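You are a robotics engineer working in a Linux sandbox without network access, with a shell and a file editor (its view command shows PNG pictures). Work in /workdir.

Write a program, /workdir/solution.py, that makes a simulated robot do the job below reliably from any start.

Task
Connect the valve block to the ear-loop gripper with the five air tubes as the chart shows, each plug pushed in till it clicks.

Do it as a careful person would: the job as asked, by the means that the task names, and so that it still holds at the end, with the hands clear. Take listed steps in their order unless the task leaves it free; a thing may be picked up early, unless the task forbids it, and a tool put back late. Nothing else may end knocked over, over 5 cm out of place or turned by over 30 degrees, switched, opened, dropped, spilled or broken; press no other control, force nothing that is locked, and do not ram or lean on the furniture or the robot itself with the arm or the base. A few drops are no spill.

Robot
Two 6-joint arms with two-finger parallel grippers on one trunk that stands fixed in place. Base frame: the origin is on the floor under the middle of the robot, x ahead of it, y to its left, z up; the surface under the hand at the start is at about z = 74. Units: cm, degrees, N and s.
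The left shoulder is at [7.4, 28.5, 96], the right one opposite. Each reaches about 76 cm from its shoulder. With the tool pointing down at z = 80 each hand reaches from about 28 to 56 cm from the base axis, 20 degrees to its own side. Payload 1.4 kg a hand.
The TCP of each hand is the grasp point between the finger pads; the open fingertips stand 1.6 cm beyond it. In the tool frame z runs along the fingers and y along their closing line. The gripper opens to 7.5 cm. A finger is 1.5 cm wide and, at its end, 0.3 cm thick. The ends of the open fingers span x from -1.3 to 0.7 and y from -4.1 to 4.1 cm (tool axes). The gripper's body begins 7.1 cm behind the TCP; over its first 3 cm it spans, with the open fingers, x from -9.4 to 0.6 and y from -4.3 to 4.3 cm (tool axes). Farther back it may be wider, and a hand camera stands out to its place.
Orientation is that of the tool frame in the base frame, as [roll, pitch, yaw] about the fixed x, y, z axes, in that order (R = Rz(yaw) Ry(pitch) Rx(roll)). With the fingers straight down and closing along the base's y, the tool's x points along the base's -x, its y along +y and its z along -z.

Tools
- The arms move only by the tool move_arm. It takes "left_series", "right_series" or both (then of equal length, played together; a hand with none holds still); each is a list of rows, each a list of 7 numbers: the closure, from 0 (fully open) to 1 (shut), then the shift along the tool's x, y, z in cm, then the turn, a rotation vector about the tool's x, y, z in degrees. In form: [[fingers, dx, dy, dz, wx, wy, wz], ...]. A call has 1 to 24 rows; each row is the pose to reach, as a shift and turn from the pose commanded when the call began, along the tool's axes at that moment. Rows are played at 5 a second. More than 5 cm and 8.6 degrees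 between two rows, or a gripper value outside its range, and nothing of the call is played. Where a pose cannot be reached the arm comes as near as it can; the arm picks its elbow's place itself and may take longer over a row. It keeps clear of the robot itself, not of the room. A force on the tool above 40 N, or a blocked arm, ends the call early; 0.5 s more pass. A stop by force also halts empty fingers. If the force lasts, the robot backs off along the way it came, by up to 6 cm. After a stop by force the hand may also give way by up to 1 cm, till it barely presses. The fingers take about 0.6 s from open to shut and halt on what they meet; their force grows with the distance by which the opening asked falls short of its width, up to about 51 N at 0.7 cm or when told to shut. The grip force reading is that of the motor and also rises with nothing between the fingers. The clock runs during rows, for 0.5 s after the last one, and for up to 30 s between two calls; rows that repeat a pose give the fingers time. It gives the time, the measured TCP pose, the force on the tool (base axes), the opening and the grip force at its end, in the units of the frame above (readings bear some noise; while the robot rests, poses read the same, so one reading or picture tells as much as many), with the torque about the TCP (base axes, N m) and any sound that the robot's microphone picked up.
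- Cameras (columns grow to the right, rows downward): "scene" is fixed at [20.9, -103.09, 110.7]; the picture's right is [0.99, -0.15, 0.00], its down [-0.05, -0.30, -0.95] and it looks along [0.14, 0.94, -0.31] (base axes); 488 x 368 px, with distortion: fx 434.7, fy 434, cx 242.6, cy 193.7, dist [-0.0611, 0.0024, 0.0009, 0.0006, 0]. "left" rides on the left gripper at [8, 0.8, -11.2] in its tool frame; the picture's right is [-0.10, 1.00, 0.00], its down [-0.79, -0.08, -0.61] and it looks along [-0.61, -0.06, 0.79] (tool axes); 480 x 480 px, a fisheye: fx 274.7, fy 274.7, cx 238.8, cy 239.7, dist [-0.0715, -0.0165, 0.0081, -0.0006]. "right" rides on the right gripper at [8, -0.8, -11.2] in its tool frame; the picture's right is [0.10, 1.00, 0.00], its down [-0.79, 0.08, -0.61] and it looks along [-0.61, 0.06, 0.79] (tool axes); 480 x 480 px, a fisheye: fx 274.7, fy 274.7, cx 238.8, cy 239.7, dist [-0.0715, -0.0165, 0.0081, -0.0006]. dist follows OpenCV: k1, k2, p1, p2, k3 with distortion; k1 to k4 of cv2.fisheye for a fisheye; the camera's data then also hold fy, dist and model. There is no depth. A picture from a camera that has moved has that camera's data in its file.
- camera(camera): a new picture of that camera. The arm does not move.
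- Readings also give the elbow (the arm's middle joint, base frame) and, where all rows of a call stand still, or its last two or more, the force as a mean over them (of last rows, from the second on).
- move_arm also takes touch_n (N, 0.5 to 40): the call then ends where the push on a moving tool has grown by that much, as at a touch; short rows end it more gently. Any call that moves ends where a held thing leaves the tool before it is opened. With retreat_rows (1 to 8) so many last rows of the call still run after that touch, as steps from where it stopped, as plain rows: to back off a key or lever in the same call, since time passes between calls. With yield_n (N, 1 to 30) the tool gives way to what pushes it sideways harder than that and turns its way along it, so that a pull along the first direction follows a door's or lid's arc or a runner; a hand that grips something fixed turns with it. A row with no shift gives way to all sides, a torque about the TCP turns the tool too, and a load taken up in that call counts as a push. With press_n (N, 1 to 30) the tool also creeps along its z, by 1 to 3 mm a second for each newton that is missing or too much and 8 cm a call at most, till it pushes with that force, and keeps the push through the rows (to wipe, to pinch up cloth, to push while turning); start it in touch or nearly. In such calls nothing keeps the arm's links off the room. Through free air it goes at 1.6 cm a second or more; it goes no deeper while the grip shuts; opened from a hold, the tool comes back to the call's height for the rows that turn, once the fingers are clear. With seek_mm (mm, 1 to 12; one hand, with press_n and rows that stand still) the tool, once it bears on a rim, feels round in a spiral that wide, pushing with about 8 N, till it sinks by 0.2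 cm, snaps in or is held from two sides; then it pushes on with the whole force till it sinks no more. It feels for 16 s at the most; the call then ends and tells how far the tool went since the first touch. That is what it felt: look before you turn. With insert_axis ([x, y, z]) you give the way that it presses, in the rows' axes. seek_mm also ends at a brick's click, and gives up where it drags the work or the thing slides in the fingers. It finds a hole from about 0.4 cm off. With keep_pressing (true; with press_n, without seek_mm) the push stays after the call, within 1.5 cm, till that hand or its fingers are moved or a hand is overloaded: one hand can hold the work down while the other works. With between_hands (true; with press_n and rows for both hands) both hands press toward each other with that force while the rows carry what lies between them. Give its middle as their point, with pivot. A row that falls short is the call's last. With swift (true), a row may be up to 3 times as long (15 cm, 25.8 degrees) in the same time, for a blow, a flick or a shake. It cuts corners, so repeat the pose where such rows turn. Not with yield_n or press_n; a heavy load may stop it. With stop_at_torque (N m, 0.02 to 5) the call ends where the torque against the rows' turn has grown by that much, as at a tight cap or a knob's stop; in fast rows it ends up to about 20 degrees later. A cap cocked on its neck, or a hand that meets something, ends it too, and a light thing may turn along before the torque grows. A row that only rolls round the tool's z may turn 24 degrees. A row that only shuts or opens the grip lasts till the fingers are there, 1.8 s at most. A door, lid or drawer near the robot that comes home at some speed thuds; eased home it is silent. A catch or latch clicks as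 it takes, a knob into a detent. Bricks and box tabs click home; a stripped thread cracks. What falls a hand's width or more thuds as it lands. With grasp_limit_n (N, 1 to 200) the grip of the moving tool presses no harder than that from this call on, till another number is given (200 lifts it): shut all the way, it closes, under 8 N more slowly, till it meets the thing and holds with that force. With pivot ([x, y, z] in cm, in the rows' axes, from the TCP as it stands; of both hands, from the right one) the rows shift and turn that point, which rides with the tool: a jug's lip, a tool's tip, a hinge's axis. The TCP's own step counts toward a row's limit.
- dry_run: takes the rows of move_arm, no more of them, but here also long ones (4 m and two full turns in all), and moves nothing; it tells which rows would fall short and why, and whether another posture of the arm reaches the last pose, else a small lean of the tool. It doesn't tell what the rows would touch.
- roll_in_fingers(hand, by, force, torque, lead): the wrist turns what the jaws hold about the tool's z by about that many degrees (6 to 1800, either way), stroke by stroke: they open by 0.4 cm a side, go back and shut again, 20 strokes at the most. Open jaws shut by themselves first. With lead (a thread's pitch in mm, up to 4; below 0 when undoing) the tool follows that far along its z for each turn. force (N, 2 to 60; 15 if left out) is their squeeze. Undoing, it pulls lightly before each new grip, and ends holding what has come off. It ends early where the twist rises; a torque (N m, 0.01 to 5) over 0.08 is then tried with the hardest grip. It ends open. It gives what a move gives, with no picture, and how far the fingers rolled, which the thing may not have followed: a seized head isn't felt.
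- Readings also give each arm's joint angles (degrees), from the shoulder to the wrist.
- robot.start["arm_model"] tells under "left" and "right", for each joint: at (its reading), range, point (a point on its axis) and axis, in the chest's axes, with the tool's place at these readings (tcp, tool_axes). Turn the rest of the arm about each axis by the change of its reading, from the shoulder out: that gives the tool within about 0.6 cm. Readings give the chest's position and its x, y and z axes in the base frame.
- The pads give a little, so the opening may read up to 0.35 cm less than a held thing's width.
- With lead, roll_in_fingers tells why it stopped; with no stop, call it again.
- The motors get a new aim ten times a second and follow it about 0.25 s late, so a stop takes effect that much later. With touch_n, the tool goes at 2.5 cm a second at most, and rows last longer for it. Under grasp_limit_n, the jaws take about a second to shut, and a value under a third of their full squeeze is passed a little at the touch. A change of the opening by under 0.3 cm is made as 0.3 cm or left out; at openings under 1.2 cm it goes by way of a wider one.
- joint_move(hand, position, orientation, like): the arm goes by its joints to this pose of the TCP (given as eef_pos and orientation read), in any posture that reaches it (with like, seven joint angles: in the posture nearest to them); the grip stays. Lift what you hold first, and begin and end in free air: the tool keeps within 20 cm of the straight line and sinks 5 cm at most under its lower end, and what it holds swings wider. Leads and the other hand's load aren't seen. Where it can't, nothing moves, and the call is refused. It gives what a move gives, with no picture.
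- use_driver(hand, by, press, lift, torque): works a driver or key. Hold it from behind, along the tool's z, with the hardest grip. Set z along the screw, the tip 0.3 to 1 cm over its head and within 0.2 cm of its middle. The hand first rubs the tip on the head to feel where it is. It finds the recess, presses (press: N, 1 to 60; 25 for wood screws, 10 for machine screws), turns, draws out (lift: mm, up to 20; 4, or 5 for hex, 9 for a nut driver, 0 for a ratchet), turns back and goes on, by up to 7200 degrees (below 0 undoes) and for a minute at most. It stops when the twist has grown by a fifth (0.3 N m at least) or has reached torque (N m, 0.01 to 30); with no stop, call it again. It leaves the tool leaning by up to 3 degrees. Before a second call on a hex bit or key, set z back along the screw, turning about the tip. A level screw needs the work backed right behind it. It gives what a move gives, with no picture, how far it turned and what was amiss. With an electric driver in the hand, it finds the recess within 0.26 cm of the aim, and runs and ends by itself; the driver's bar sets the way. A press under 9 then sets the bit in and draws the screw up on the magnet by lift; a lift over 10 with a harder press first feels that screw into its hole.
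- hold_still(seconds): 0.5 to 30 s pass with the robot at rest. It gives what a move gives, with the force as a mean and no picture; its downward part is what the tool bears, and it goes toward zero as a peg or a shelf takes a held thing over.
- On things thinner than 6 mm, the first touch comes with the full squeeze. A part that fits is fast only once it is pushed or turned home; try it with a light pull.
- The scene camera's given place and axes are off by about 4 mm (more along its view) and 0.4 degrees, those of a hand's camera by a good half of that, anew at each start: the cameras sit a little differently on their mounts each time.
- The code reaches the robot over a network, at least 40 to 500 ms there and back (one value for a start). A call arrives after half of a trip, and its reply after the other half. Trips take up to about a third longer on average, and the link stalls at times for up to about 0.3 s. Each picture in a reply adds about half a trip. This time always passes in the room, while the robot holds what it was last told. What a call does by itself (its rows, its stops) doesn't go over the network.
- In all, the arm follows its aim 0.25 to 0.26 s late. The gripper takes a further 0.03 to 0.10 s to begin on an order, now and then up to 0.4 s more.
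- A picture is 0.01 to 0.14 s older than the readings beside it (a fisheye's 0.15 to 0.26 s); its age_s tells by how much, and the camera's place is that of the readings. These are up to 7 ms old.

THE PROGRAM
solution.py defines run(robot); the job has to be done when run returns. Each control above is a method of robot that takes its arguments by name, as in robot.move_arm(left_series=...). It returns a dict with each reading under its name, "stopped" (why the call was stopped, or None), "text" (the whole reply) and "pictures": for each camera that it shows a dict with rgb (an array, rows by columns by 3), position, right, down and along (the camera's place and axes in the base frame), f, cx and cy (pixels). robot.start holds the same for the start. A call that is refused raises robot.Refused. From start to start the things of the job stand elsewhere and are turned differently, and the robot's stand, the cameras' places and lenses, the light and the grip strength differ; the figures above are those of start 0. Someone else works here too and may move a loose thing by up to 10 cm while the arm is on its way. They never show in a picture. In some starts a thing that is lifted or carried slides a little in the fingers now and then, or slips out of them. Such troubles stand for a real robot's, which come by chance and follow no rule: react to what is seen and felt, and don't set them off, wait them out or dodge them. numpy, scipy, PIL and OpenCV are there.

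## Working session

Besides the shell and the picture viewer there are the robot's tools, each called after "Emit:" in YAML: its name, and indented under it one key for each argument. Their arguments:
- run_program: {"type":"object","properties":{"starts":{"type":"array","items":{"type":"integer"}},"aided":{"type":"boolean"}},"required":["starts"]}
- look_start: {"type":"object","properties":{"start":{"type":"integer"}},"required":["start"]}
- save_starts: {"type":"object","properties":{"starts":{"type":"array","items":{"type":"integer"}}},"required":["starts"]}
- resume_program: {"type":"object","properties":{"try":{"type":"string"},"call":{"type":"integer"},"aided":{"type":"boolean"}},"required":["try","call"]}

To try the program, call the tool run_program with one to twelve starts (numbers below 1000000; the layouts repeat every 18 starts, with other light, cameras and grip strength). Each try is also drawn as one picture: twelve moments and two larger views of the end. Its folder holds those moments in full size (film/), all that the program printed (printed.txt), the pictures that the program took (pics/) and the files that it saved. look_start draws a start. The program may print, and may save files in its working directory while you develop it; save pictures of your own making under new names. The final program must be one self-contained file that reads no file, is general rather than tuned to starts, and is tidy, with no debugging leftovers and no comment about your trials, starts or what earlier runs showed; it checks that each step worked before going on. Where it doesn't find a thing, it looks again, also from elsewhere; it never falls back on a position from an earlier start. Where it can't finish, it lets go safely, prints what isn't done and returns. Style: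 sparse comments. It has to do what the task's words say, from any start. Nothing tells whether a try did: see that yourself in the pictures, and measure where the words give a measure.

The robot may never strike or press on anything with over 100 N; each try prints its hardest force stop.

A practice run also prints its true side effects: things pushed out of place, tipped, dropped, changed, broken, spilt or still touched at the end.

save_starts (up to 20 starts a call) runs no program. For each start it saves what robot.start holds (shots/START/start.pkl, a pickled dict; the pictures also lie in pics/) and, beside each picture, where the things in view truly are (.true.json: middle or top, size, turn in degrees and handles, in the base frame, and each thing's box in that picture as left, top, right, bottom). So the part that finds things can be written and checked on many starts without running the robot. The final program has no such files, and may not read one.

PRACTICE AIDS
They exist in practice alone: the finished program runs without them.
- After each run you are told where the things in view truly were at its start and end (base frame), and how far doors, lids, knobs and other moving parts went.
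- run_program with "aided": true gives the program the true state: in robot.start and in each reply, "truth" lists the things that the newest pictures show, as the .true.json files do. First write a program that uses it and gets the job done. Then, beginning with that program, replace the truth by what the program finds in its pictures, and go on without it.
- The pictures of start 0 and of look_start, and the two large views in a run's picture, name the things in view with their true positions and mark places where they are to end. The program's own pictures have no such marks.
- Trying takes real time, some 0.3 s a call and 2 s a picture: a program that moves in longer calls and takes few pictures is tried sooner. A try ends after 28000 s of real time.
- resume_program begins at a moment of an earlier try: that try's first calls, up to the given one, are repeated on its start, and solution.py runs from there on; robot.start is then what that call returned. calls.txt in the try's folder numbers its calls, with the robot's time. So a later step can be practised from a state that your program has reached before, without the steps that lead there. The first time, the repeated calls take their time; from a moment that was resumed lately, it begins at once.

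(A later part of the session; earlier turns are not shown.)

```bash
cd /workdir && sed -n 1,380p src/e_job.py
```

```text
class Job:
    SLAB = (Pose(np.zeros(3), np.eye(3)), np.array([-20, -43, STAND_FOOT]), np.array([STAND, 43, 86]))
    OPEN_HAND, SHUT_HAND = hand_points(WIDE), hand_points(0)

    def __init__(self, robot):
        self.link = Link(robot)
        self.arms = [Arm(self.link, "left", Block("valve")), Arm(self.link, "right", Block("gripper"))]
        self.reset()  #D

    def reset(self):  #D
        self.seated, self.begun = set(), set()
        self.rounds, self.tidied, self.failures, self.rescued = Counter(), Counter(), Counter(), Counter()
        self.views, self.loose, self.missed = [], [], []
        self.holding = None

    # ---- moving

    def play(self, plans, pace=1.0, hold=0):
        """Run the arms' aims together."""
        series = {arm: arm.steps(aims, pace) for arm, aims in plans.items()}
        count = max(map(len, series.values())) + hold
        for first in range(0, count, 24):
            part = {arm: (aims + aims[-1:] * count)[first:min(first + 24, count)] for arm, aims in series.items()}
            reply = self.link.call("move_arm", **{f"{arm.side}_series": arm.rows(aims) for arm, aims in part.items()})
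            DBG.move(reply)  #D
            stopped = reply["stopped"] or "would meet" in reply["text"] and "the robot is in its own way"
            for arm, aims in part.items():
                arm.note(reply)
                arm.aim = arm.q if stopped else aims[-1]
            if stopped:
                raise Stop(f"a move was stopped: {stopped}")

    def boxes(self, margin=0.0):
        return [box for arm in self.arms if arm.block.pose for box in arm.block.boxes(margin)]

    def clearance(self, tool, hand=OPEN_HAND):
        """The hand's distance from the blocks, the chart and the robot's stand, and its body's from the table."""
        points = tool.at(hand)
        gaps = [np.maximum(low - pose.local(points), pose.local(points) - high).max(1).min()
                for pose, low, high in self.boxes() + [self.SLAB]]
        return min(*gaps, points[hand[:, 2] < -5, 2].min() - TABLE)

    def follow(self, paths, pace=1.0):
        ways = {arm: path[-1] - ([arm.q] + path)[-2] for arm, path in paths.items()}
        self.play({arm: arm.lead(path) for arm, path in paths.items()}, pace)
        for arm, path in paths.items():
            miss = np.linalg.norm(arm.tool().p - arm.tool(path[-1]).p)
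            DBG.lag(arm, path[-1])  #D
            arm.learn_sag(ways[arm])
            if miss > 3:
                raise Trouble(f"the {arm.side} hand fell short by {miss:.1f} cm")

    def go(self, arm, *poses):
        self.follow({arm: [arm.need(pose) for pose in poses]}, 0.7)

    def route(self, arm, pose):
        """A joint path to this pose, over as much extra height as keeps the hand clear, or else by the perch."""
        goal, here = arm.need(pose), arm.tool()
        room = min(2.5, self.clearance(here), self.clearance(pose)) - 0.3
        floor = min(here.p[2], pose.p[2], TABLE + 8) - 0.5
        rises = ((0, 0), (4, 0), (0, 4), (4, 4), (9, 4), (4, 9), (9, 9), (14, 14))
        for via, (first, last) in itertools.product(([], [self.perch(arm)]), rises):
            stops = [here.moved(UP * first)] * (first > 0) + via + [pose.moved(UP * last)] * (last > 0)
            path = [arm.reach(stop) for stop in stops] + [goal]
            if all(q is not None for q in path):
                tools = (arm.tool(q) for a, b in zip([arm.q] + path, path) for q in np.linspace(a, b, 10))
                if all(self.clearance(tool) > room and tool.p[2] > floor for tool in tools):
                    return path
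        raise Trouble(f"no clear way for the {arm.side} hand")

    def travel(self, goals):
        """Take the hands to these poses. A hand that has none gets out of the way first."""
        for idle in (arm for arm in self.arms if arm not in goals):
            places = [p for arm, pose in goals.items() for p in (pose.p, arm.tool().p)]
            rest = self.perch(idle, outwards=12 * any(abs(p[1] - self.perch(idle).p[1]) < 22 for p in places))
            if np.linalg.norm(idle.tool().p - rest.p) > 3:
                self.follow({idle: self.route(idle, rest)})
        self.follow({arm: self.route(arm, pose) for arm, pose in goals.items()})

    def grip(self, arm, width):
        arm.open_to(width)
        self.play({arm: [arm.aim]}, hold=3)

    def release(self, arm):
        self.holding = None
        self.grip(arm, NARROW)

    @staticmethod
    def perch(arm, ahead=0, outwards=0, up=0, tilt=0):
        return Pose(np.array([34. + ahead, -6 + (28 + outwards) * arm.sign, 99 + up]), tool_turn(180, -tilt))

    # ---- finding the blocks

    def prepare(self):
        """Find each block, and calibrate each arm and its camera on it."""
        views = {arm: [arm.view(self.link.start["pictures"][arm.side])] for arm in self.arms}
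        for shift in ([0, 0, 0], [-5, 5, 2], [3, -5, 0], [-4, 11, 4], [-4, -11, 4]):
            self.travel({arm: Pose(np.array([41, -9.5 + 14 * arm.sign, 94]) + shift, tool_turn(180, -25))
                         for arm in self.arms})
            for arm in self.arms:
                views[arm].append(arm.look())
                pose = None if arm.block.pose else arm.block.search(views[arm][-1])
                if pose:
                    arm.sight(views[arm][-1], pose)
                    arm.block.pose = pose
                    arm.calibrate_joints()
            if all(arm.block.pose for arm in self.arms):
                break
        else:
            raise Trouble("a block was not found")
        for place, swing, tilt in (([-5, 0, 10], 0, -55), ([-6, 4, 11], -25, -35)):
            self.travel({arm: Pose(arm.block.pose.at(np.multiply(place, [1, arm.sign, 1])),
                                   tool_turn(arm.block.pose.yaw + 180 + swing * arm.sign, tilt)) for arm in self.arms})
            for arm in self.arms:
                view = arm.look()
                views[arm].append(view)
                pose = arm.block.locate(view, arm.block.pose, 8) or arm.block.search(view)
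                if pose:
                    arm.sight(view, pose)
                    arm.calibrate_joints()
        self.travel({arm: self.perch(arm, -4, 0, -6, -6) for arm in self.arms})
        for arm in self.arms:
            views[arm].append(arm.look())
            arm.calibrate_mount(views[arm])
            arm.calibrate_joints()
            arm.calibrate_place(arm.look())

    # ---- finding the plugs

    def missing(self):
        return [(colour, arm) for arm in self.arms for colour in arm.block.order() if (colour, arm.side) not in self.seated]

    def find(self, colour, arm):
        """Survey the table for the end of this tube that goes to this arm's block, from several places if need be."""
        self.views, seen, outer = [], [], None
        ends = sum(c == colour for c, _ in self.missing())
        for place in ((0, 0, 0, 0), (7, -7, -4, 22), (-4, 9, -2, 0), (7, 8, -4, 22), (-5, -8, -2, 0)):
            goals = {a: self.perch(a, *place) for a in self.arms}
            goals = {a: pose for a, pose in goals.items()
                     if np.linalg.norm(a.tool().p - pose.p) > 2 and a.reach(pose) is not None}
            for a in goals:
                a.open_to(NARROW)
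            if goals:
                self.travel(goals)
            for a in self.arms:
                self.views.append(a.look())
                seen += self.views[-1].plugs([37, a.tool().p[1]], (23, 34), self.boxes(0.5))
            seen = distinct(seen, lambda plug: np.linalg.norm(plug.p - plug.view.camera.p) / 100 - plug.score)
            self.loose = [plug for plug in seen if plug.score > 0.6]
            DBG.survey(self.loose)  #D
            same = [plug for plug in seen if plug.colour == colour][:ends]
            outer = max(same, key=lambda plug: plug.p[1] * arm.sign, default=None)
            if outer and len(same) < ends and level(outer.heading)[1] * arm.sign < 0.7:
                outer = None
            if outer and outer.score > 0.6 and (min(p.score for p in same) > 0.6 or level(outer.heading)[1] * arm.sign > 0.7):
                break
        return outer

    def refind(self, arm, plug):
        view = arm.look()
        near = view.plugs(plug.p, (13, 13), self.boxes(0.2), [plug.colour])
        for other in near:
            if np.linalg.norm(other.p - plug.p) < 2 and level(other.heading) @ level(plug.heading) < -0.85 \
                    and other.score < plug.score - 0.15:
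                other.heading += 180
        DBG.plug(arm, plug, near)  #D
        return min(near, key=lambda other: np.linalg.norm(other.p - plug.p) - 10 * other.score, default=None)

    # ---- picking

    @staticmethod
    def grasp_pose(plug, grasp):
        """The tool's pose with the fingertips down on the table beside the plug."""
        R = tool_turn(plug.heading + grasp.swing, grasp.tilt, grasp.lean)
        R = R @ turn([0, DBG.pick_tilt * (grasp.tilt == TILT), 0])  #D
        tips = box_points([-1.0, -NARROW / 2 - 0.2, 1.6], [0.7, NARROW / 2 + 0.2, 1.6]) @ R.T
        p = plug.p - R @ plug.held_at(grasp)
        if isinstance(plug, Stretch) or not grasp.suits_port:
            p = p + R[:, 2] * (TABLE - p[2] - tips[:, 2].min()) / R[2, 2]
        return Pose(p, R)

    @staticmethod
    def hover(pose):
        return pose.moved(1.5 * UP - 5 * pose.R[:, 2])

    def feasible(self, arm, plug, grasp, margin=1.0):
        pose = self.grasp_pose(plug, grasp)
        poses = (pose, self.hover(pose))
        return all(self.clearance(p) > 0.6 * margin for p in poses) and \
            all(arm.reach(p, 4 * margin) is not None for p in poses)

    def port_grasp(self, arm, plug, margin=1.0):
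        grasps = (Grasp(swing) for swing in (0, 9, -9, 17, -17))
        return next((grasp for grasp in grasps if self.feasible(arm, plug, grasp, margin)), None)

    def any_grasp(self, arm, *places):
        """The most natural grasp that works at all these places. A tube bends, but slips under leaning fingers."""
        tube = isinstance(places[0], Stretch)
        options = itertools.product(range(-45 - 15 * tube, 46 + 15 * tube, 15), (0, 180), (0, 18, -18, TILT),
                                    (0,) if tube else (0, 12, -12))
        options = sorted(options, key=lambda o: abs(o[0]) + o[1] / 9 + abs(o[2] - 10) / 3 + 1.5 * abs(o[3]))
        grasps = (Grasp(swing + flip, tilt, lean) for swing, flip, tilt, lean in options)
        return next((grasp for grasp in grasps if all(self.feasible(arm, place, grasp) for place in places)), None)

    def plug_under_hand(self, place, grasp, opening):
        """Another plug that the fingers or the hand's underside would come down on."""
        for other in self.loose:
            s, t, _ = (other.p - place.p) @ turn(UP * (place.heading + grasp.swing))
            reach = 3 + (0.3 * grasp.tilt if grasp.tilt > 25 else 0.1 * grasp.tilt)
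            if -reach < s < 1.5 and abs(t) < opening / 2 + 1.25 + 0.2 * abs(s) \
                    and (other.colour != place.colour or isinstance(place, Stretch)):
                return other
        return None

    def obstacle(self, plug, grasp, opening):
        """The colour and place of another tube or plug that lies where the hand goes."""
        other = self.plug_under_hand(plug, grasp, opening)
        if other:
            return other.colour, other.p
        return plug.view.in_the_way(plug, plug.heading + grasp.swing, opening, self.boxes(0.2))

    def approach(self, arm, plug, plan):
        """Hover over the plug, following it where it was moved. Returns the grasp, or None where there is none."""
        arm.open_to(NARROW)
        for _ in range(4):
            grasp = plan(arm, plug)
            if grasp is None:
                return None
            self.travel({arm: self.hover(self.grasp_pose(plug, grasp))})
            seen = self.refind(arm, plug)
            if seen is None:
                raise Trouble(f"the {plug.colour} plug is not where it was")
            settled = np.linalg.norm(seen.p - plug.p) < 2.5 and level(seen.heading) @ level(plug.heading) > 0.97
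            plug.p, plug.heading, plug.score, plug.view = seen.p, seen.heading, seen.score, seen.view
            if settled:
                return plan(arm, plug)
        raise Trouble(f"the {plug.colour} plug does not stay put")

    def straddle(self, arm, plug, grasp):
        """Lower the open fingers round the plug till they touch the table.

        Returns how far the hand stays above its aim, or None where it does not come to rest in the right place.
        """
        exact = grasp.suits_port and not isinstance(plug, Stretch)
        back = UP if exact else -self.grasp_pose(plug, grasp).R[:, 2]
        way = arm.run_up(self.grasp_pose(plug, grasp), 2.4 * back)
        trail, height, lead, touched = arm.trail(way), 1.5, 0, False
        axes = turn(UP * (plug.heading + 180 * round(grasp.swing / 180))).T[:2]
        for _ in range(7):
            pose = self.grasp_pose(plug, grasp).moved(height * back + lead * axes[0])
            try:
                self.play({arm: arm.glide(pose, way, trail)}, 0.7)
            except Stop:
                height, touched = height + 0.3, True
                continue
            shift = plug.shift_in(arm.look(), axes)
            if shift is None:
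                return None
            plug.p = plug.p + shift @ axes
            error = self.grasp_pose(plug, grasp).p - arm.tool().p
            along, across = axes @ error
            gap = arm.tool().p[2] - pose.p[2]
            print("   glide", round(height, 2), shift, round(float(DBG.front), 2), "err", axes @ error, "gap", gap.round(2), DBG.truth(plug.colour, plug.p))  #D
            if height > 1:
                trail = arm.aim - arm.q
                if np.linalg.norm(error + height * back) < 1.2:
                    height = arm.touch
            elif gap < 0.09 and height > -1.3 and not touched:
                height -= 0.25
            elif (-0.25 < along < 0.4 if exact else abs(along) < 0.7) and abs(across) < 0.5 and gap < 1:
                arm.touch = min(height + 0.15 * (gap > 0.3), -0.3)
                return gap
            else:
                # The hand may press down on the tube and so drive the plug ahead of it.
                lead = shift[0] if 0.4 < shift[0] < 1.2 else 0
        return None

    def pick(self, arm, plug, grasp):
        """Returns how far the plug's axis is likely to lie short of its usual depth in the fingers."""
        wide = grasp.opening + WIDE - NARROW
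        arm.open_to(grasp.opening if grasp.lean or self.obstacle(plug, grasp, wide) else wide)
        gap = self.straddle(arm, plug, grasp)
        pose = self.grasp_pose(plug, grasp)
        if gap is not None:
            self.holding = arm, plug, grasp
            self.grip(arm, 0)
            print("   width", arm.width, arm.tool().p - pose.p, tuple(grasp))  #D
        self.go(arm, pose.moved(1.5 * UP), self.hover(pose))
        if gap is None:
            raise Trouble(f"the fingers do not get round the {plug.colour} plug")
        self.check_grip()
        return 0.32 - 0.65 * gap - 0.6 * (arm.width - 1.46)

    def check_grip(self):
        arm, plug, _ = self.holding
        if not 1.05 < arm.width < 1.8:
            raise Trouble(f"the grip on the {plug.colour} plug reads {arm.width} cm")

    # ---- shifting tubes

    def stretches(self, colour, near):
        """Free stretches of this tube in the survey's pictures, the nearest first."""
        found = [spot for view in self.views
                 for spot in view.stretches(colour, [37, view.tool.p[1]], (23, 30), self.boxes(0.5))]
        return sorted(found, key=lambda spot: np.linalg.norm(spot.p - near))

    def drag(self, moves):
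        """Pinch a tube at the first of these stretches that a hand gets at, and move it by the shift given with it."""
        for spot, shift in [move for move in moves if self.may_drag(*move)][:50]:
            goal = replace(spot, p=spot.p + shift)
            for arm in sorted(self.arms, key=lambda a: abs(a.points[0, 1] - spot.p[1])):
                grasp = abs(arm.points[0, 1] - spot.p[1]) < 42 and self.any_grasp(arm, spot, goal)
                if grasp and not any(self.plug_under_hand(place, grasp, grasp.opening) for place in (spot, goal)):
                    print("   drag", spot.colour, spot.p[:2], round(spot.heading), shift[:2], arm.side, tuple(grasp))  #D
                    self.missed.append(spot.p)
                    self.pinch(arm, spot, grasp, shift)
                    self.missed.pop()
                    return True
        return False

    def may_drag(self, spot, shift):
        """Not where that failed before, next to a plug, towards the stand or away from where the tube is plugged in."""
        goal = spot.p + shift
        ports = [arm.block.pose.at(arm.block.port_of(spot.colour)) for arm in self.arms
                 if (spot.colour, arm.side) in self.seated]
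        return (goal[0] > min(STAND + 4, spot.p[0])
                and all(np.linalg.norm(spot.p - p) > 3 for p in self.missed)
                and all(np.linalg.norm(spot.p - plug.p) > 4 for plug in self.loose)
                and all(np.linalg.norm(goal - p) - np.linalg.norm(spot.p - p) < 3 + np.linalg.norm(spot.p - p) / 8 for p in ports))

    def pinch(self, arm, spot, grasp, shift):
        arm.open_to(grasp.opening)
        self.travel({arm: self.hover(self.grasp_pose(spot, grasp))})
        near = arm.look().stretches(spot.colour, spot.p, (4, 4), self.boxes(0.2))
        if near:
            seen = min(near, key=lambda other: np.linalg.norm(other.p - spot.p))
            across = level(seen.heading + 90)
            spot.p = spot.p + across * ((seen.p - spot.p) @ across)
        if self.straddle(arm, spot, grasp) is None:
            raise Trouble(f"the fingers do not get round the {spot.colour} tube")
        pose = self.grasp_pose(spot, grasp)
        try:
            self.grip(arm, 0)
            print("   pinched", len(near), arm.width, arm.tool().p - pose.p)  #D
            if not 0.05 < arm.width < 0.6:
                raise Trouble(f"the fingers missed the {spot.colour} tube")
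            for step in np.linspace(0, shift, int(np.linalg.norm(shift) / 3.2) + 2)[1:]:
                self.go(arm, pose.moved(1.8 * UP + step - unit(shift)), pose.moved(1.8 * UP + step))
                if np.linalg.norm(arm.tool().p - pose.p - 1.8 * UP - step) > 1.8:
                    raise Trouble(f"the {spot.colour} tube is taut")
            self.go(arm, pose.moved(0.6 * UP + shift))
        finally:
            self.grip(arm, NARROW)
        self.go(arm, self.hover(pose.moved(shift)))

    def make_room(self, plug, colour, place):
        """Move the tube that is in the way away from the plug, or else the plug's own tube away from it."""
        self.tidied[plug.colour] += 1
        moves = []
        for tube, sense, near in ((colour, 1, place), (plug.colour, -1, plug.p)):
            for spot in self.stretches(tube, near):
                across, distance = level(spot.heading + 90), np.linalg.norm(spot.p - near)
                shift = across * np.copysign(4 + 0.2 * distance, sense * (place - plug.p) @ across)
                moves.append((distance + 5 * ((sense < 0) == self.tidied[plug.colour] % 2), spot, shift))
        return self.drag([move[1:] for move in sorted(moves, key=lambda move: move[0]) if move[0] < 22])

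    def rake(self, plug, way):
        """Slide a plug out from beside a block or the stand, with the shut fingertips trailing behind it."""
        options = []
        turns = [(180, TILT, 0), *itertools.product((90, 270), (0, TILT), (20, -20))]
        for arm, (heading, tilt, lean), behind in itertools.product(self.arms, turns, (1.0, 0.6, 0.2)):
            R = tool_turn(heading, tilt, lean)
            pose = Pose(plug.p - behind * unit(way) - R @ [-1.0 if tilt else -0.15, 0, 1.6], R)
            poses = (pose, self.hover(pose), pose.moved(way))
            gap = min(self.clearance(p, self.SHUT_HAND) for p in poses)
            if R[:, 2] @ way < 0 and gap > 0.3 and all(arm.reach(p, 4) is not None for p in poses):
                options.append((min(gap, 1.5) + 2 * behind - abs(arm.points[0, 1] - plug.p[1]) / 20, arm, pose))
        if not options or any(np.linalg.norm(plug.p - p) < 1.5 for p in self.missed):
            return False
        _, arm, pose = max(options, key=lambda option: option[0])
```

```bash
cd /workdir && sed -n 380,745p src/e_job.py; cat src/dbg.py; cat build.py; cat ed.py
```

```text
        _, arm, pose = max(options, key=lambda option: option[0])
        self.missed.append(plug.p)
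        arm.open_to(NARROW)
        self.travel({arm: self.hover(pose)})
        seen = self.refind(arm, plug) or plug
        print("   rake", arm.side, plug.p, seen.p, pose.p, round(pose.yaw), pose.R[:, 2], way, arm.touch)  #D
        if np.linalg.norm(seen.p - plug.p) < 2.5:
            pose, back = pose.moved(seen.p - plug.p + UP * arm.touch), -2.4 * pose.R[:, 2]
            run_up = arm.run_up(pose, back)
            arm.open_to(0)
            self.play({arm: arm.glide(pose.moved(back), run_up, arm.trail(run_up))}, 0.7)
            self.play({arm: arm.glide(pose, run_up, arm.aim - arm.q)}, 0.7)
            print("   down", arm.tool().p - pose.p, arm.look() and DBG.truth(plug.colour, plug.p))  #D
            self.play({arm: arm.lead([arm.need(pose.moved(way))])}, 0.3)
            print("   raked", arm.tool().p - pose.p, arm.look() and DBG.truth(plug.colour, plug.p))  #D
            self.go(arm, self.hover(pose.moved(way)))
        return True

    def pull_out(self, colour, arm, plug, within=np.inf):
        """Get a plug that is hidden or hard to get at towards the middle of the table, directly or by its tube."""
        middle = (STAND + 5 + arm.block.pose.p[0] - FRONT) / 2
        near = plug.p if plug else np.array([middle, arm.block.pose.p[1] + 12 * arm.sign, TABLE])
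        if abs(near[0] - middle) > 5 and self.rake(plug, np.array([np.copysign(5, middle - near[0]), 0, 0])):
            return True
        moves = []
        for spot in self.stretches(colour, near):
            ahead = np.copysign(np.clip(1.5 * abs(middle - spot.p[0]), 5, 9), middle - (plug or spot).p[0])
            moves.append((spot, np.array([ahead, 0 if plug else 5 * arm.sign, 0])))
        return self.drag([move for move in moves if np.linalg.norm(move[0].p - near) < within])

    def secure(self, arm):
        """A plug under the stand is apt to slide over the table's edge, so it is fetched out before anything else."""
        for plug in self.loose:
            if plug.p[0] < STAND + 0.8 and self.rescued[plug.colour] < 3:
                self.rescued[plug.colour] += 1
                if self.pull_out(plug.colour, arm, plug, 16):
                    return True
                self.rescued[plug.colour] -= 1
        return False

    # ---- laying down

    def free_spot(self, arm, plug, carrier, grasp):
        """A bare place nearby from which this arm can take the plug to its port."""
        step = 0.25
        grid = plane(np.array([34., -10., TABLE + 0.3]), [1, 0, 0], [0, 1, 0], 22, 52, step)
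        bare, nearest = np.zeros(grid.shape[:2], np.uint8), np.full(grid.shape[:2], np.inf)
        for view in self.views:
            distance = np.linalg.norm(grid - view.camera.p, axis=2)
            use = (view.sample(view.table_part(self.boxes()), grid) > 0.9) & (distance < nearest)
            bare[use], nearest[use] = view.sample(view.tints[-1], grid)[use] < 0.8, distance[use]
        room = cv2.distanceTransform(bare, cv2.DIST_L2, 5) * step
        room = cv2.erode(room, np.ones((1, 17), np.uint8))
        inwards = np.maximum(0, (plug.p[1] - grid[..., 1]) * arm.sign)
        cost = np.linalg.norm(grid - plug.p, axis=2) + inwards + 12 * np.maximum(0, 3.5 - room) + 100 * (room < 2)
        for other in self.arms:
            if (plug.colour, other.side) in self.seated:
                port = other.block.pose.at(other.block.port_of(plug.colour))
                cost += 10 * np.maximum(0, np.linalg.norm(grid - port, axis=2) - 44)
        places, cost = grid[::6, ::6].reshape(-1, 3), cost[::6, ::6].ravel()
        # A bent tube turns its plug back to where it pointed, so that heading should be in reach there too.
        for headings, count in (([plug.heading], 60), ([], 300)):
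            for k in np.argsort(cost)[:count]:
                spot, *sprung = (Plug(plug.colour, np.r_[places[k, :2], LYING], heading, 1, None)
                                 for heading in [90 * arm.sign] + headings)
                if self.feasible(arm, spot, Grasp(), 2.5) and self.feasible(carrier, spot, grasp) \
                        and all(self.port_grasp(arm, other, 1.5) for other in sprung):
                    return spot
        return None

    def lay_down(self, arm, anywhere=True):
        """Lay the held plug on a free spot, for this arm to take, or else back where it was."""
        carrier, plug, grasp = self.holding
        grasp = grasp._replace(swing=180 * round(grasp.swing / 180))
        spot = anywhere and self.free_spot(arm, plug, carrier, grasp)
        pose = self.grasp_pose(spot, grasp) if spot else self.grasp_pose(plug, self.holding[2])
        print("   lay", pose.p, bool(spot))  #D
        self.travel({carrier: self.hover(pose)})
        self.play({carrier: carrier.lead([carrier.need(pose.moved(UP * h)) for h in (1.3, 0)])}, 0.5)
        self.release(carrier)
        self.go(carrier, pose.moved(1.5 * UP), self.hover(pose))

    # ---- plugging in

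    def stem_tip(self, view, colour, otherwise):
        """Where the held plug's stem ends, in the tool frame."""
        shift = view.front_shift(colour, view.tool.at(HELD), view.tool.R @ AXIS, view.tool.R[:, 1], 0.72, 0.3)
        print("   held", shift, round(float(DBG.front), 2))  #D
        if shift is not None and not -0.5 < shift[0] < 0.6:
            raise Trouble(f"the {colour} plug sits badly in the fingers")
        return otherwise if shift is None else HELD + AXIS * (shift[0] + STEM_TIP)

    def enter(self, arm, port, stem, tilt, expected):
        """Feel for the port's mouth with the stem's tip. How deep the plug sits in the fingers does not show."""
        self.begun.add((port.colour, arm.side))
        way = arm.run_up(port.pose(stem, [0, 0, 0], tilt), 2.4 * UP)
        trail, lead = arm.trail(way), 0.1
        places = np.arange(-1.2, 1.25, 0.05)
        odds = 1 / (1 + ((places - expected) / 0.2) ** 2)
        for _ in range(10):
            place = places[np.convolve(odds, np.hanning(11), "same").argmax()]
            self.play({arm: arm.glide(port.pose(stem, [place - lead, 0, 0.8], tilt), way, trail)}, 0.7)
            self.check_grip()
            if port.measure(stem)[2] < 0.15:
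                trail = trail - way / 3
                continue
            trail = arm.aim - arm.q
            aims = arm.glide(port.pose(stem, [place - lead, 0, -0.35], tilt), way, trail)
            self.play({arm: aims + [aims[-1] + arm.pressing(force) for force in (0, 1.5, 3, 5, 7)]}, 0.7)
            print("   aim", round(place, 2), round(lead, 2))  #D
            tip = port.measure(stem)
            if tip[2] < -0.3:
                return tip
            # A tip that misses slides a little way on; one that has sunk a little is on the mouth's chamfer.
            near = np.exp(-(np.hypot(places - tip[0] + 0.1, tip[1]) / 0.35) ** 4)
            odds *= 0.4 + near if tip[2] < -0.11 else 1.05 - near
            lead = np.clip(lead + 0.5 * (tip[0] - 0.15 - place), -0.3, 0.5)
            self.play({arm: [aims[-1]]}, 0.7)
        raise Trouble(f"the {port.colour} plug does not find its port")

    @property
    def clicked(self):
        return self.link.clicks > 0

    def push(self, arm, pose):
        """Press harder and harder till the plug clicks, and then pull lightly."""
        home, limit = arm.need(pose) + arm.sag, arm.strongest_push()
        aims = [home]
        with suppress(Stop):
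            for force in [*range(15, limit - 1, 5), limit]:
                self.play({arm: aims + [home + arm.pressing(force)]}, 0.5, 2)
                aims = []
                print("   push", force, "of", limit, arm.tool().p - arm.tool(home).p)  #D
                if self.clicked:
                    break
        self.play({arm: [home - arm.pressing(2.5 * self.clicked)]}, 0.8, 1)

    def seat(self, arm, port, stem, tilts, enough, needed):
        """Push the plug home, or deep enough, and return its depth. One that is askew jams till it is tilted back."""
        for tilt in tilts:
            pose = port.pose(port.point(-0.45 * UP), -UP * (0.45 + STEM + port.offset(stem)[2]), tilt)
            if arm.reach(pose) is not None:
                print("   seat", tilt)  #D
                self.push(arm, pose)
                if port.measure(stem)[2] < -enough or self.clicked:
                    break
        if port.offset(stem)[2] > -needed and not self.clicked:
            raise Trouble(f"the {port.colour} plug jams in its port")
        return -port.offset(stem)[2]

    def regrip(self, arm, port, depth):
        """Take a plug that stands in its port higher up and more steeply, which gives more force.

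        Returns the tool's tilt and the stem's tip in the tool frame.
        """
        edge = np.array([0.1, 0, 1.6])
        for tilt in (60, 52, 44, TILT):
            grip = UP * (STEM - depth + 0.85 + 0.6 * np.cos(np.radians(tilt)))
            if all(arm.reach(port.pose(edge, grip + UP * z, tilt), 3) is not None for z in (-0.6, 5)):
                break
        print("   regrip", tilt, depth)  #D
        self.release(arm)
        self.go(arm, port.pose(edge, grip + UP, tilt))
        way = arm.run_up(port.pose(edge, grip, tilt), 2.0 * UP)
        trail = arm.trail(way)
        port.measure(edge)
        for _ in range(3):
            self.play({arm: arm.glide(port.pose(edge, grip, tilt), way, trail)}, 0.7)
            trail = arm.aim - arm.q
            if np.abs(port.measure(edge) - grip).max() < 0.3:
                break
        in_front = port.frame.at(port.place + [-12, 0, LYING - BLOCK_TOP])
        self.holding = arm, Plug(port.colour, in_front, 90 * arm.sign, 1, None), Grasp()
        self.grip(arm, 0)
        self.check_grip()
        port.measure(edge)
        return tilt, port.point(-depth * UP)

    def withdraw(self, arm):
        """Lift the hand, with more and more force as long as something holds it back."""
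        low = arm.tool()
        raised = next((q for q in (arm.reach(low.moved(UP * h)) for h in (3.5, 2.5, 2)) if q is not None), arm.q)
        with suppress(Stop):
            for force in (0, 4, 8, 12, 16):
                self.play({arm: [raised + arm.sag - arm.pressing(force)]}, 0.5, 1)
                print("   pull", force, arm.tool().p - low.p)  #D
                if arm.tool().p[2] > low.p[2] + 1.6:
                    break
        self.play({arm: [raised + arm.sag]}, 0.5, 1)

    def sweep(self, arm, port, stem, tilt, side):
        """Rake a tube that lies at the port off the block's top, with the held plug's stem."""
        way = ([0.9, 0.6, 2.5], [1.0, 0.6, -0.1], [-2, 0.7, -0.1], [-4.5, 1.5, -0.1], [-6, 2.5, -1.2], [-6, 2.5, 4], [-1, 0, 4])
        self.follow({arm: [arm.need(port.pose(stem, np.multiply(p, [1, side, 1]), tilt)) for p in way]}, 0.3)
        port.measure(stem)

    def rises(self, arm, colours):
        """How far these plugs stand above their seats. A tube in the line of sight reads too high, so look again."""
        here, rises = arm.tool(), dict.fromkeys(colours, np.nan)
        for aside in (0, 4, -4):
            if aside and arm.reach(here.moved([0, aside, 1])) is not None:
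                self.go(arm, here.moved([0, aside, 1]))
            view = arm.look()
            pose = arm.block.locate(view, arm.block.pose)
            if pose:
                rises = {colour: np.fmin(rise, arm.block.rise(view, pose, colour)) for colour, rise in rises.items()}
                print("   rises", {c: round(float(r), 2) for c, r in rises.items()}, [DBG.truth(c, view.tool.p)[5:] for c in rises])  #D
                if all(rise < PLAY for rise in rises.values()):
                    break
        return rises

    def let_go(self, arm, port):
        self.release(arm)
        self.go(arm, *(arm.tool().moved(port.frame.R @ way) for way in ([-2.5, 0, 1], [-6, 0, 8])))

    def settle(self, arm, port):
        """See whether the plug in this port is home. One that stays high has a tube under it, which is raked away."""
        for side in (1, -1, 0):
            rise = np.nan_to_num(self.rises(arm, [port.colour])[port.colour], nan=0 if self.clicked else 0.4)
            if self.clicked and (rise < PLAY or not side):
                break
            port.measure(HELD)
            tilt, stem = self.regrip(arm, port, STEM - rise)
            if not side:
                raise Trouble(f"the {port.colour} plug does not go home")
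            self.withdraw(arm)
            self.link.clicks = int(port.measure(stem)[2] < 0)
            if not self.clicked:
                self.sweep(arm, port, stem, tilt, side * arm.sign)
                self.enter(arm, port, stem, tilt, 0)
            self.seat(arm, port, stem, tilt + SWAYS, STEM + 1, 0.9)
            self.let_go(arm, port)
        self.seated.add((port.colour, arm.side))
        self.link.clicks = 0

    def insert(self, arm, colour, expected):
        port, stem = Port(arm, colour), self.stem_tip(arm.look(), colour, HELD + AXIS * STEM_TIP)
        self.travel({arm: port.pose(stem, [-1, 0, 5])})
        self.check_grip()
        port.measure(stem)
        stem = self.stem_tip(port.view, colour, stem)
        misfit = self.enter(arm, port, stem, TILT, expected + np.median(arm.misfits))[0] - expected
        side = 1 if misfit < np.median(arm.misfits) else -1
        print("   misfit", round(misfit, 2), "expected", round(expected, 2), "usual", np.median(arm.misfits).round(2))  #D
        arm.misfits.append(misfit)
        depth = self.seat(arm, port, stem, TILT + side * np.array([0, 7, -7]), 0.82, 0.65)
        if not self.clicked:
            tilt, stem = self.regrip(arm, port, depth)
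            self.seat(arm, port, stem, tilt + side * SWAYS, 1.12, 0.9)
        self.let_go(arm, port)
        self.settle(arm, port)

    # ---- the whole job

    def connect(self, colour, arm):
        """Plug in this end of the tube, or take a step that makes that possible."""
        plug = self.find(colour, arm)
        DBG.task(self, arm, plug, colour)  #D
        if self.secure(arm):
            return
        if (plug is None or plug.score < 0.6) and (colour, arm.side) in self.begun and not self.seen_empty(colour, arm):
            return self.take_up(colour, arm)
        other = self.arms[arm is self.arms[0]]
        plans = ((arm, self.port_grasp), (arm, self.any_grasp), (other, self.any_grasp))
        for carrier, plan in plans if plug and self.failures[colour] < 2 else ():
            grasp = self.approach(carrier, plug, plan)
            if grasp:
                obstacle = self.obstacle(plug, grasp, grasp.opening)
                if obstacle and self.tidied[colour] < 4 and self.make_room(plug, *obstacle):
                    return
                self.tidied[colour] = 0
                expected = self.pick(carrier, plug, grasp)
                self.failures[colour] = 0
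                if carrier is other or not grasp.suits_port:
                    return self.lay_down(arm)
                return self.insert(arm, colour, expected)
        self.failures[colour] = 0
        if not self.pull_out(colour, arm, plug):
            self.missed.clear()
            raise Trouble(f"no hand gets at the {colour} plug for the {arm.block.kind} block")

    def seen_empty(self, colour, arm):
        return any(arm.block.is_empty(view, colour) for view in self.views[self.arms.index(arm)::2])

    def take_up(self, colour, arm):
        """Go on with a plug that was left standing in its port."""
        self.begun.discard((colour, arm.side))
        port = Port(arm, colour)
        self.travel({arm: port.pose(HELD, [-6, 0, 9])})
        self.settle(arm, port)

    def recover(self, arm):
        """Back off from where a step failed, and put down what is still held."""
        for a in self.arms:
            if a.tool().p[2] < BLOCK_TOP + 6:
                with suppress(Trouble):
                    self.withdraw(a)
        for anywhere in (True, False):
            if self.holding and self.holding[0].width > 0.1:
                with suppress(Trouble):
                    self.lay_down(arm, anywhere)
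        if self.holding:
            with suppress(Trouble):
                self.release(self.holding[0])

    def check(self):
        """Take the hands clear and look whether a plug has come out again."""
        for _ in range(3):
            try:
                self.travel({arm: self.perch(arm) for arm in self.arms})
                break
            except Trouble:
                self.recover(self.arms[0])
        self.views = [arm.look() for arm in self.arms]
        self.seated -= {(colour, arm.side) for arm in self.arms for colour in COLOURS if self.seen_empty(colour, arm)}

    def inspect(self, arm):
        """Look along the block for plugs that have crept up since they were pushed in."""
        self.travel({arm: Port(arm, arm.block.order()[2]).pose(HELD, [-6, 0, 10])})
        rises = self.rises(arm, [colour for colour, side in self.seated if side == arm.side])
        self.seated -= {(colour, arm.side) for colour, rise in rises.items() if rise > PLAY}

    def attempt(self, colour, arm):
        self.link.clicks = 0
        try:
            self.connect(colour, arm)
        except Trouble as trouble:
            print("Trying again:", trouble)
            self.failures[colour] += 1
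            self.recover(arm)
        if self.link.clicks < 0:
            before = len(self.seated)
            self.check()
            if len(self.seated) == before:
                self.seated -= {(colour, other.side) for other in self.arms}

    def work(self):
        self.prepare()
        for patience in (12, 20, 28):
            while pair := next((pair for pair in self.missing() if self.rounds[pair] < patience), None):
                self.rounds[pair] += 1
                if sum(self.rounds.values()) > DBG.rounds: return self.check()  #D
                self.attempt(*pair)
            for arm in self.arms if patience == 12 else ():
                with suppress(Trouble):
                    self.inspect(arm)
            self.check()
            if not self.missing():
                break


def run(robot):
    job = Job(robot)
    DBG.begin(job)  #D
    try:
        job.work()
    except Trouble as trouble:
        print("Stopped:", trouble)
    finally:  #D
        DBG.end(job)  #D
    for colour, arm in job.missing():
        print(f"Not done: the {colour} tube at the {arm.block.kind} block")
import pickle, time, builtins
np.set_printoptions(precision=2, suppress=True, linewidth=200)
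class Debug:
    rounds=45; watch=None; front=0; pick_tilt=0; tilts=[]
    def __init__(s): s.calls=0; s.things=[]; s.t=0; s.log=[]; s.lines=[]; s.job=None; s.t0=time.time(); s.pic=None
    def begin(s,job): s.job=job
    def say(s,*a):
        s.lines.append(f"[{s.calls}] "+" ".join(str(x) for x in a))
        if str(a[0]).startswith(("Trying","Stopped","SUM")): builtins.print(f"[{s.calls}]",*a)
    def picture(s,arm,reply):
        s.calls+=1; s.things=reply.get('truth') or s.things
        s.log.append(('pic',s.calls,arm.side,arm.q.copy(),arm.offset.copy(),arm.width,(arm.mount.p.copy(),arm.mount.R),arm.finger_shift,reply.get('truth')))
    def move(s,reply):
        s.calls+=1; s.t=reply['t']; s.last=reply
        extra=[l for l in reply['text'].splitlines() if 'out of reach' in l or not l.startswith(('left','right','chest','t:','stops so far'))]
        if extra or reply['stopped']: s.say('   !!',reply['stopped'],extra)
        s.log.append(('move',s.calls,reply['text']))
    def lag(s,arm,q):
        s.log.append(('lag',s.calls,arm.side,q,arm.q.copy(),arm.aim.copy()))
        e=arm.tool().p-arm.tool(q).p
        if np.linalg.norm(e)>0.8: s.say('   miss',arm.side,e,arm.aim-arm.q)
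    def truth(s,colour,p):
        T=[t for t in s.things if t['name']==colour+' plug']
        if not T: return ''
        t=min(T,key=lambda t:np.linalg.norm(np.array(t['centre'])-p)); return f"true {t['centre']} {t['yaw']} {t['tilt']}"
    def survey(s,loose): s.say('survey',' '.join(f"{p.colour[:3]}({p.p[0]:.0f} {p.p[1]:.0f} {p.heading:.0f})" for p in sorted(loose,key=lambda p:(p.colour,-p.p[1]))))
    def plug(s,arm,plug,near):
        s.say('   see',[(p.p[:2].round(2).tolist(),int(p.heading),round(float(p.score),2),(np.array([AXIS,[0,1,0]])@(p.view.tool.local(p.p)-HELD)).round(2).tolist()) for p in near],s.truth(plug.colour,plug.p))
    def port(s,port,view,point):
        tip=port.frame.local(view.tool.at(point))-port.place
        sh=view.front_shift(port.colour,view.tool.at(HELD),view.tool.R@AXIS,view.tool.R[:,1])
        s.say('   tip',tip,'held',sh,round(float(s.front),2),'w',port.arm.width,'m',int(port.arm.block.quality[0]),s.truth(port.colour,view.tool.p))
    def task(s,job,arm,plug,colour):
        s.pick_tilt=s.tilts.pop(0) if s.tilts else 0
        s.say(f'== {colour} {arm.side} at',plug and plug.p[:2],plug and plug.heading,s.pick_tilt or '',f't={s.t} real={time.time()-s.t0:.0f}'); s.state(job); s.flush()
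    def state(s,job):
        d={'seated':set(job.seated),'arms':[{k:v for k,v in a.__dict__.items() if k in('offset','shift','touch','sag','closure','aim','finger_shift','misfits','zero','limits','points','axes')}|{'home':(a.home.p,a.home.R),'mount':(a.mount.p,a.mount.R),'block':a.block.pose and (a.block.pose.p,a.block.pose.R)} for a in job.arms]}
        s.log.append(('state',s.calls,pickle.dumps(d)))
    def flush(s):
        open('log.txt','w').write('\n'.join(s.lines)+'\n'); pickle.dump(s.log,open('log.pkl','wb'))
    def end(s,job):
        s.say(f'SUM seated {len(job.seated)} t={s.t} real={time.time()-s.t0:.0f}'); s.flush()
DBG=Debug(); print=DBG.say
import sys,pickle,base64,textwrap,numpy as np,cv2
M=pickle.load(open('/workdir/blk2.pkl','rb')); L='# The blocks\' lettering (top labels, front labels, title) as small grey PNG pictures.\nLETTERING = {\n'
for k in ('valve','gripper'):
    P,T=M[k][:2]
    def norm(t): lo,hi=np.percentile(t,[1,99]); return np.round(np.clip((t-lo)/(hi-lo),0,1)*7).astype(np.uint8)*36
    rows=[np.hstack([norm(t) for t in ts]) for ts in (T[1:15:3],T[2:15:3],T[15:])]
    w=max(r.shape[1] for r in rows); S=np.vstack([np.pad(r,((0,0),(0,w-r.shape[1])),mode='edge') for r in rows])
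    import io; from PIL import Image
    im=Image.fromarray(S//36,'P'); im.putpalette([v*36 for v in range(8) for _ in range(3)]); f=io.BytesIO(); im.save(f,'PNG',optimize=True,bits=4)
    b=base64.b64encode(f.getvalue()).decode()
    L+=f'    "{k}":\n'+'\n'.join(f'        "{l}"' for l in textwrap.wrap(b,108))+',\n'
L+='}\n'
parts=[open(f'/workdir/src/{n}.py').read() for n in ('a_base','b_view','c_block','d_arm','e_job')]
final='final' in sys.argv
src='\n\n'.join(parts[:1]+([] if final else [open('/workdir/src/dbg.py').read()])+parts[1:]+[L])
if final: src=''.join(l for l in src.splitlines(True) if not l.rstrip().endswith('#D'))
for a in sys.argv[1:]:
    if a.endswith('.py'): src+='\n\n'+open(a).read()
open('/workdir/solution.py','w').write(src); print(len(src),len(L))
def sub(path,old,new,count=1):
    s=open(path).read(); assert s.count(old)>=1,(path,old[:60]); assert count!=1 or s.count(old)==1,('multi',old[:60]); open(path,'w').write(s.replace(old,new))
def between(path,a,b,new):
    s=open(path).read(); i=s.index(a); j=s.index(b,i+len(a)) if b else len(s); open(path,'w').write(s[:i]+new+s[j:])
A,B,C,D,E_=[f'/workdir/src/{n}.py' for n in ('a_base','b_view','c_block','d_arm','e_job')]
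```

```bash
cd /workdir && cat lg.py off.py pv.py t25.py t23.py; ls; ls tries 2>/dev/null | tail -20
```

```text
import sys,re
run=sys.argv[1]; a=int(sys.argv[2]) if len(sys.argv)>2 else 0; b=int(sys.argv[3]) if len(sys.argv)>3 else 9999; pat=sys.argv[4] if len(sys.argv)>4 else '.'
for l in open(f'/workdir/runs/{run}/log.txt'):
    m=re.match(r'\[(\d+)\]',l)
    if m and a<=int(m[1])<=b and re.search(pat,l) and "None ['stops so far" not in l: print(re.sub(r' +',' ',l.rstrip()).replace('[ ','[').replace(' ]',']')[:170])
import pickle,json,glob,os,cv2,numpy as np
from solution import *
from builtins import print
from pv import files
def job_of(run,call=9999):
    s=int(run.split('start')[1])
    class R: start=pickle.load(open(f'/workdir/shots/{s%18}/start.pkl','rb'))
    J=Job(R); L=pickle.load(open(f'/workdir/runs/{run}/log.pkl','rb'))
    S=[e for e in L if e[0]=='state']; S=([e for e in S if e[1]<=call] or S[:1])[-1]; d=pickle.loads(S[2]); J.seated=d['seated']
    for a,s in zip(J.arms,d['arms']):
        for k,v in s.items():
            if k not in ('home','mount','block'): setattr(a,k,v)
        a.home,a.mount,a.block.pose=Pose(*s['home']),Pose(*s['mount']),Pose(*s['block'])
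    return J
def view_of(J,e,f):
    arm=J.arms[e[2]=='right']; arm.q,arm.offset,arm.width=e[3],e[4],e[5]; arm.mount=Pose(*e[6]); arm.finger_shift=e[7]
    d=json.load(open(f[:-3]+'json')); d['rgb']=cv2.imread(f)[...,::-1]
    return arm,arm.view(d)
def get(run,call):
    J=job_of(run,call); e,f=min(files(run),key=lambda p:abs(p[0][1]-call)); return (J,)+view_of(J,e,f)+(e[8],)
# usage: pv.py cols scale [crop=x0,y0,x1,y1] run:call,call ...
import sys,pickle,glob,cv2,numpy as np,os
from mont import mont
def files(run):
    L=[e for e in pickle.load(open(f'/workdir/runs/{run}/log.pkl','rb')) if e[0]=='pic']
    F=[f for f in sorted(glob.glob(f'/workdir/runs/{run}/pics/*.png'),key=lambda f:int(os.path.basename(f).split('_')[0])) if not os.path.basename(f).startswith('000')]
    return list(zip(L,F[-len(L):] if len(F)>len(L) and 'res' in sys.argv else F))
if __name__=='__main__':
    cols,scale=int(sys.argv[1]),float(sys.argv[2]); crop=None; ims=[]
    for a in sys.argv[3:]:
        if a.startswith('crop='): crop=[int(v) for v in a[5:].split(',')]; continue
        if a=='res': continue
        run,calls=a.split(':'); P=files(run)
        for c in calls.split(','):
            e,f=min(P,key=lambda p:abs(p[0][1]-int(c))); im=cv2.imread(f)
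            if crop: im=im[crop[1]:crop[3],crop[0]:crop[2]]
            im=cv2.resize(im,None,fx=scale,fy=scale,interpolation=cv2.INTER_CUBIC); cv2.putText(im,f'{run[4:]}:{e[1]}',(3,12),0,0.45,(0,255,255),1); ims.append(im)
    mont(ims,'/workdir/v/a.png',cols)
from off import *
import re,sys
def course(view,colour,p,heading):
    tint=view.tints[COLOURS.index(colour)]
    pts=[p-2.2*level(heading)+[0,0,-0.2]]; h=heading+180
    for _ in range(8):
        hs=h+np.arange(-45,46,5)
        rays=pts[-1]+np.array([0.6,0.9,1.2,1.5])[:,None,None]*level(hs)[None]
        sc=view.sample(tint,rays).mean(0)-0.002*np.abs(hs-h)
        h=hs[sc.argmax()]; pts.append(pts[-1]+0.8*level(h))
    return np.array(pts)
rows=[]
for run in sorted(os.path.basename(d) for d in glob.glob('/workdir/runs/022*')+glob.glob('/workdir/runs/019*')):
    L=open(f'/workdir/runs/{run}/log.txt').read().splitlines(); F={e[1]:(e,f) for e,f in files(run)}
    for i,l in enumerate(L):
        m=re.match(r'\[(\d+)\] == (\w+) (\w+) at \[ *(-?[\d.]+) +(-?[\d.]+) *\] ([\d.]+)',l)
        if m: task=m
        m=re.match(r'\[(\d+)\] +width ([\d.]+) \[(.*)\] \((-?\d+), 35.0, 0\)',l)
        if not m or abs(int(m[4]))>17: continue
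        g=[re.search(r'\[(\d+)\] +glide.*gap (-?[\d.]+) true .* (\d+)$',x) for x in L[i-3:i]]; g=[x for x in g if x][-1]
        c=int(task[1]); J=job_of(run,c); side=task[3]
        e,f=[F[k] for k in sorted(F) if k<=c and F[k][0][2]==side][-1]
        arm,view=view_of(J,e,f); p=np.array([float(task[4]),float(task[5]),LYING])
        P=view.plugs(p,(4,4),J.boxes(0.2),[task[2]])
        if not P: continue
        q=min(P,key=lambda o:np.linalg.norm(o.p-p)); pts=course(view,q.colour,q.p,q.heading)
        loc=(pts-q.p)@turn(UP*(q.heading+int(m[4])))
        rows.append((run,int(m[1]),int(m[4]),F[int(g[1])][0][5],int(g[3])-90,float(m[2]),float(m[3].split()[2]),np.interp([3,4,5,6,7],-loc[:,0],loc[:,1]).round(1)))
pickle.dump(rows,open('t25.pkl','wb'))
rows.sort(key=lambda r:-(np.abs(r[7][2])-r[3]/2))
for r in rows[:45]: print(*r)
print('...'); 
for r in rows[45:]:
    if abs(r[4])>3: print(*r)
import re,glob,sys
for f in sorted(glob.glob(f'/workdir/runs/{sys.argv[1]}*/log.txt')):
    out=[]; cur=None; seq=''; fo=0
    for l in open(f):
        m=re.match(r'\[(\d+)\] == (\w+) (\w+)',l)
        if m:
            key=m[2][:3]+m[3][0].upper()
            if key!=cur:
                if cur: out.append(f"{cur}:{seq}")
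                cur,seq=key,''
            fo=None
        m=re.search(r'foreign ([\d.]+) (\w+) (\d+)',l)
        if m and fo is None: fo=int(m[3])
        m=re.search(r'drag (\w+)',l)
        if m: seq+=('o' if m[1][:3]==cur[:3] else 'x')+('p' if fo is None else 't')+' '
        if ' rake ' in l: seq+='R '
        m=re.search(r'width ([\d.]+) \[(.*)\] \((.*)\)',l)
        if m: seq+=('P' if re.match(r'-?(0|9|17), 35.0, 0',m[3]) else 'A')+('!p' if fo is None else '!t' if fo>25 else '')+f"({float(m[2].split()[2]):.1f}) "
        if ' lay ' in l: seq+='L '
        if 'Trying' in l and 'no hand' not in l: seq+='# '
    out.append(f"{cur}:{seq}")
    print(f.split('/')[-2],' | '.join(o.strip()[:130] for o in out))
__pycache__
_res.py
arm.py
blk0.pkl
blk0.py
blk1.pkl
blk1.py
blk2.pkl
blk2.py
build.py
cal1.pkl
cal1.py
cal2.py
cam.py
dev.py
e1.py
e19.py
e2.py
e20.py
e3.py
e4.py
ed.py
exp1.py
geo1.py
geo2.py
kin.py
lg.py
lim.py
mont.py
mv.py
off.py
pics
ports.pkl
pv.py
res.py
runs
seated.pkl
shots
solution.py
src
src_009
src_014
src_015
src_018
src_019
start0
stiff.py
stiff2.py
t1.py
t10.py
t11.py
t12.py
t13.py
t14.py
t15.py
t16.py
t17.py
t2.py
t20.py
t21.py
t22.py
t23.py
t24.py
t25.pkl
t25.py
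t3.py
t4.py
t4b.py
t5.py
t6.py
t7.py
t8.py
t9.py
v
x1.py
x2.py
x3.py
x_rake.py
```

```bash
cd /workdir && ls runs | tail -14; python3 lg.py 022_start109 440 520 2>/dev/null || ls runs | grep 109
```

```text
021_start30
021_start9
022_start108
022_start109
022_start110
022_start111
022_start112
022_start113
022_start114
022_start115
022_start116
022_start118
022_start120
022_start121
[440] rises {'green': 0.04} ['[44.5, -34.9, 78.7] -180.0 0']
[442] miss left [-0.8 -0.04 -0.29] [-0.72 0.85 -0.2 -0.82 0.1 -0.73]
[443] rises {'blue': 0.0, 'yellow': -0.08, 'green': 0.0, 'red': 0.04, 'black': 0.0} ['[44.5, 8.9, 78.7] 28.0 0', '[44.5, 0.5, 78.7] 30.0 0', '[44.5, -3.7, 78.7] 28.0 1', 
[446] rises {'green': 0.0, 'black': -0.04, 'yellow': -0.04, 'blue': 0.84, 'red': -0.04} ['[44.5, -34.9, 78.7] -180.0 0', '[44.5, -26.5, 78.7] 151.0 0', '[44.5, -30.7, 78.
[448] rises {'green': 0.0, 'black': -0.04, 'yellow': -0.04, 'blue': 0.84, 'red': -0.04} ['[44.5, -34.9, 78.7] -180.0 0', '[44.5, -26.5, 78.7] 151.0 0', '[44.5, -30.7, 78.
[450] rises {'green': 0.0, 'black': -0.04, 'yellow': -0.04, 'blue': 0.84, 'red': -0.04} ['[44.5, -34.9, 78.7] -180.0 0', '[44.5, -26.5, 78.7] 151.0 0', '[44.5, -30.7, 78.
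[455] survey
[458] survey
[461] survey
[464] survey
[467] survey
[467] == blue right at None None t=622.2 real=1228
[470] rises {'blue': 1.2} ['[44.5, -22.3, 78.7] 120.0 0']
[472] rises {'blue': -0.04} ['[44.5, -22.3, 78.7] 120.0 0']
[473] tip [-6.03 3.88 9.68] held [1.28 -0.69] 0.54 w 2.65 m 13 true [44.5, -22.3, 78.7] 120.0 0
[473] regrip 60 1.4899999999999898
[475] miss right [-0.04 1.02 1.21] [-1.25 2.54 -0.39 -0.95 0.6 -0.77]
[476] tip [-0.11 1.52 3.47] held None 0.25 w 2.65 m 14 true [44.6, -22.3, 78.7] 120.0 3
[478] tip [0.19 1.34 3.41] held [1.5 -0.9] 0.48 w 2.62 m 14 true [44.6, -22.3, 78.7] 120.0 3
[480] tip [0.42 1.34 3.32] held [1.5 -0.9] 0.42 w 2.58 m 13 true [44.6, -22.3, 78.7] 120.0 4
[481] !! stopped in row 8 (right hand): the force on the tool passed its limit at 44 N (the readings are from after the stop); the commanded pose is now the measured one 
[481] Trying again: a move was stopped: stopped in row 8 (right hand): the force on the tool passed its limit at 44 N (the readings are from after the stop); the commande
[482] pull 0 [-0.24 -0.36 1.81]
[484] miss right [-0.02 -0.14 -0.83] [-0.48 -0.02 -3.25 2.68 -1. -1.01]
[486] survey
[489] survey
[492] survey
[495] survey
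[498] survey
[498] == blue right at None None t=652.5 real=1305
[498] Trying again: no hand gets at the blue plug for the gripper block
[501] survey
[504] survey
[507] survey
[510] survey
[513] survey
[513] == blue right at None None t=664.6 real=1324
[513] Trying again: no hand gets at the blue plug for the gripper block
[516] survey
[519] survey
```

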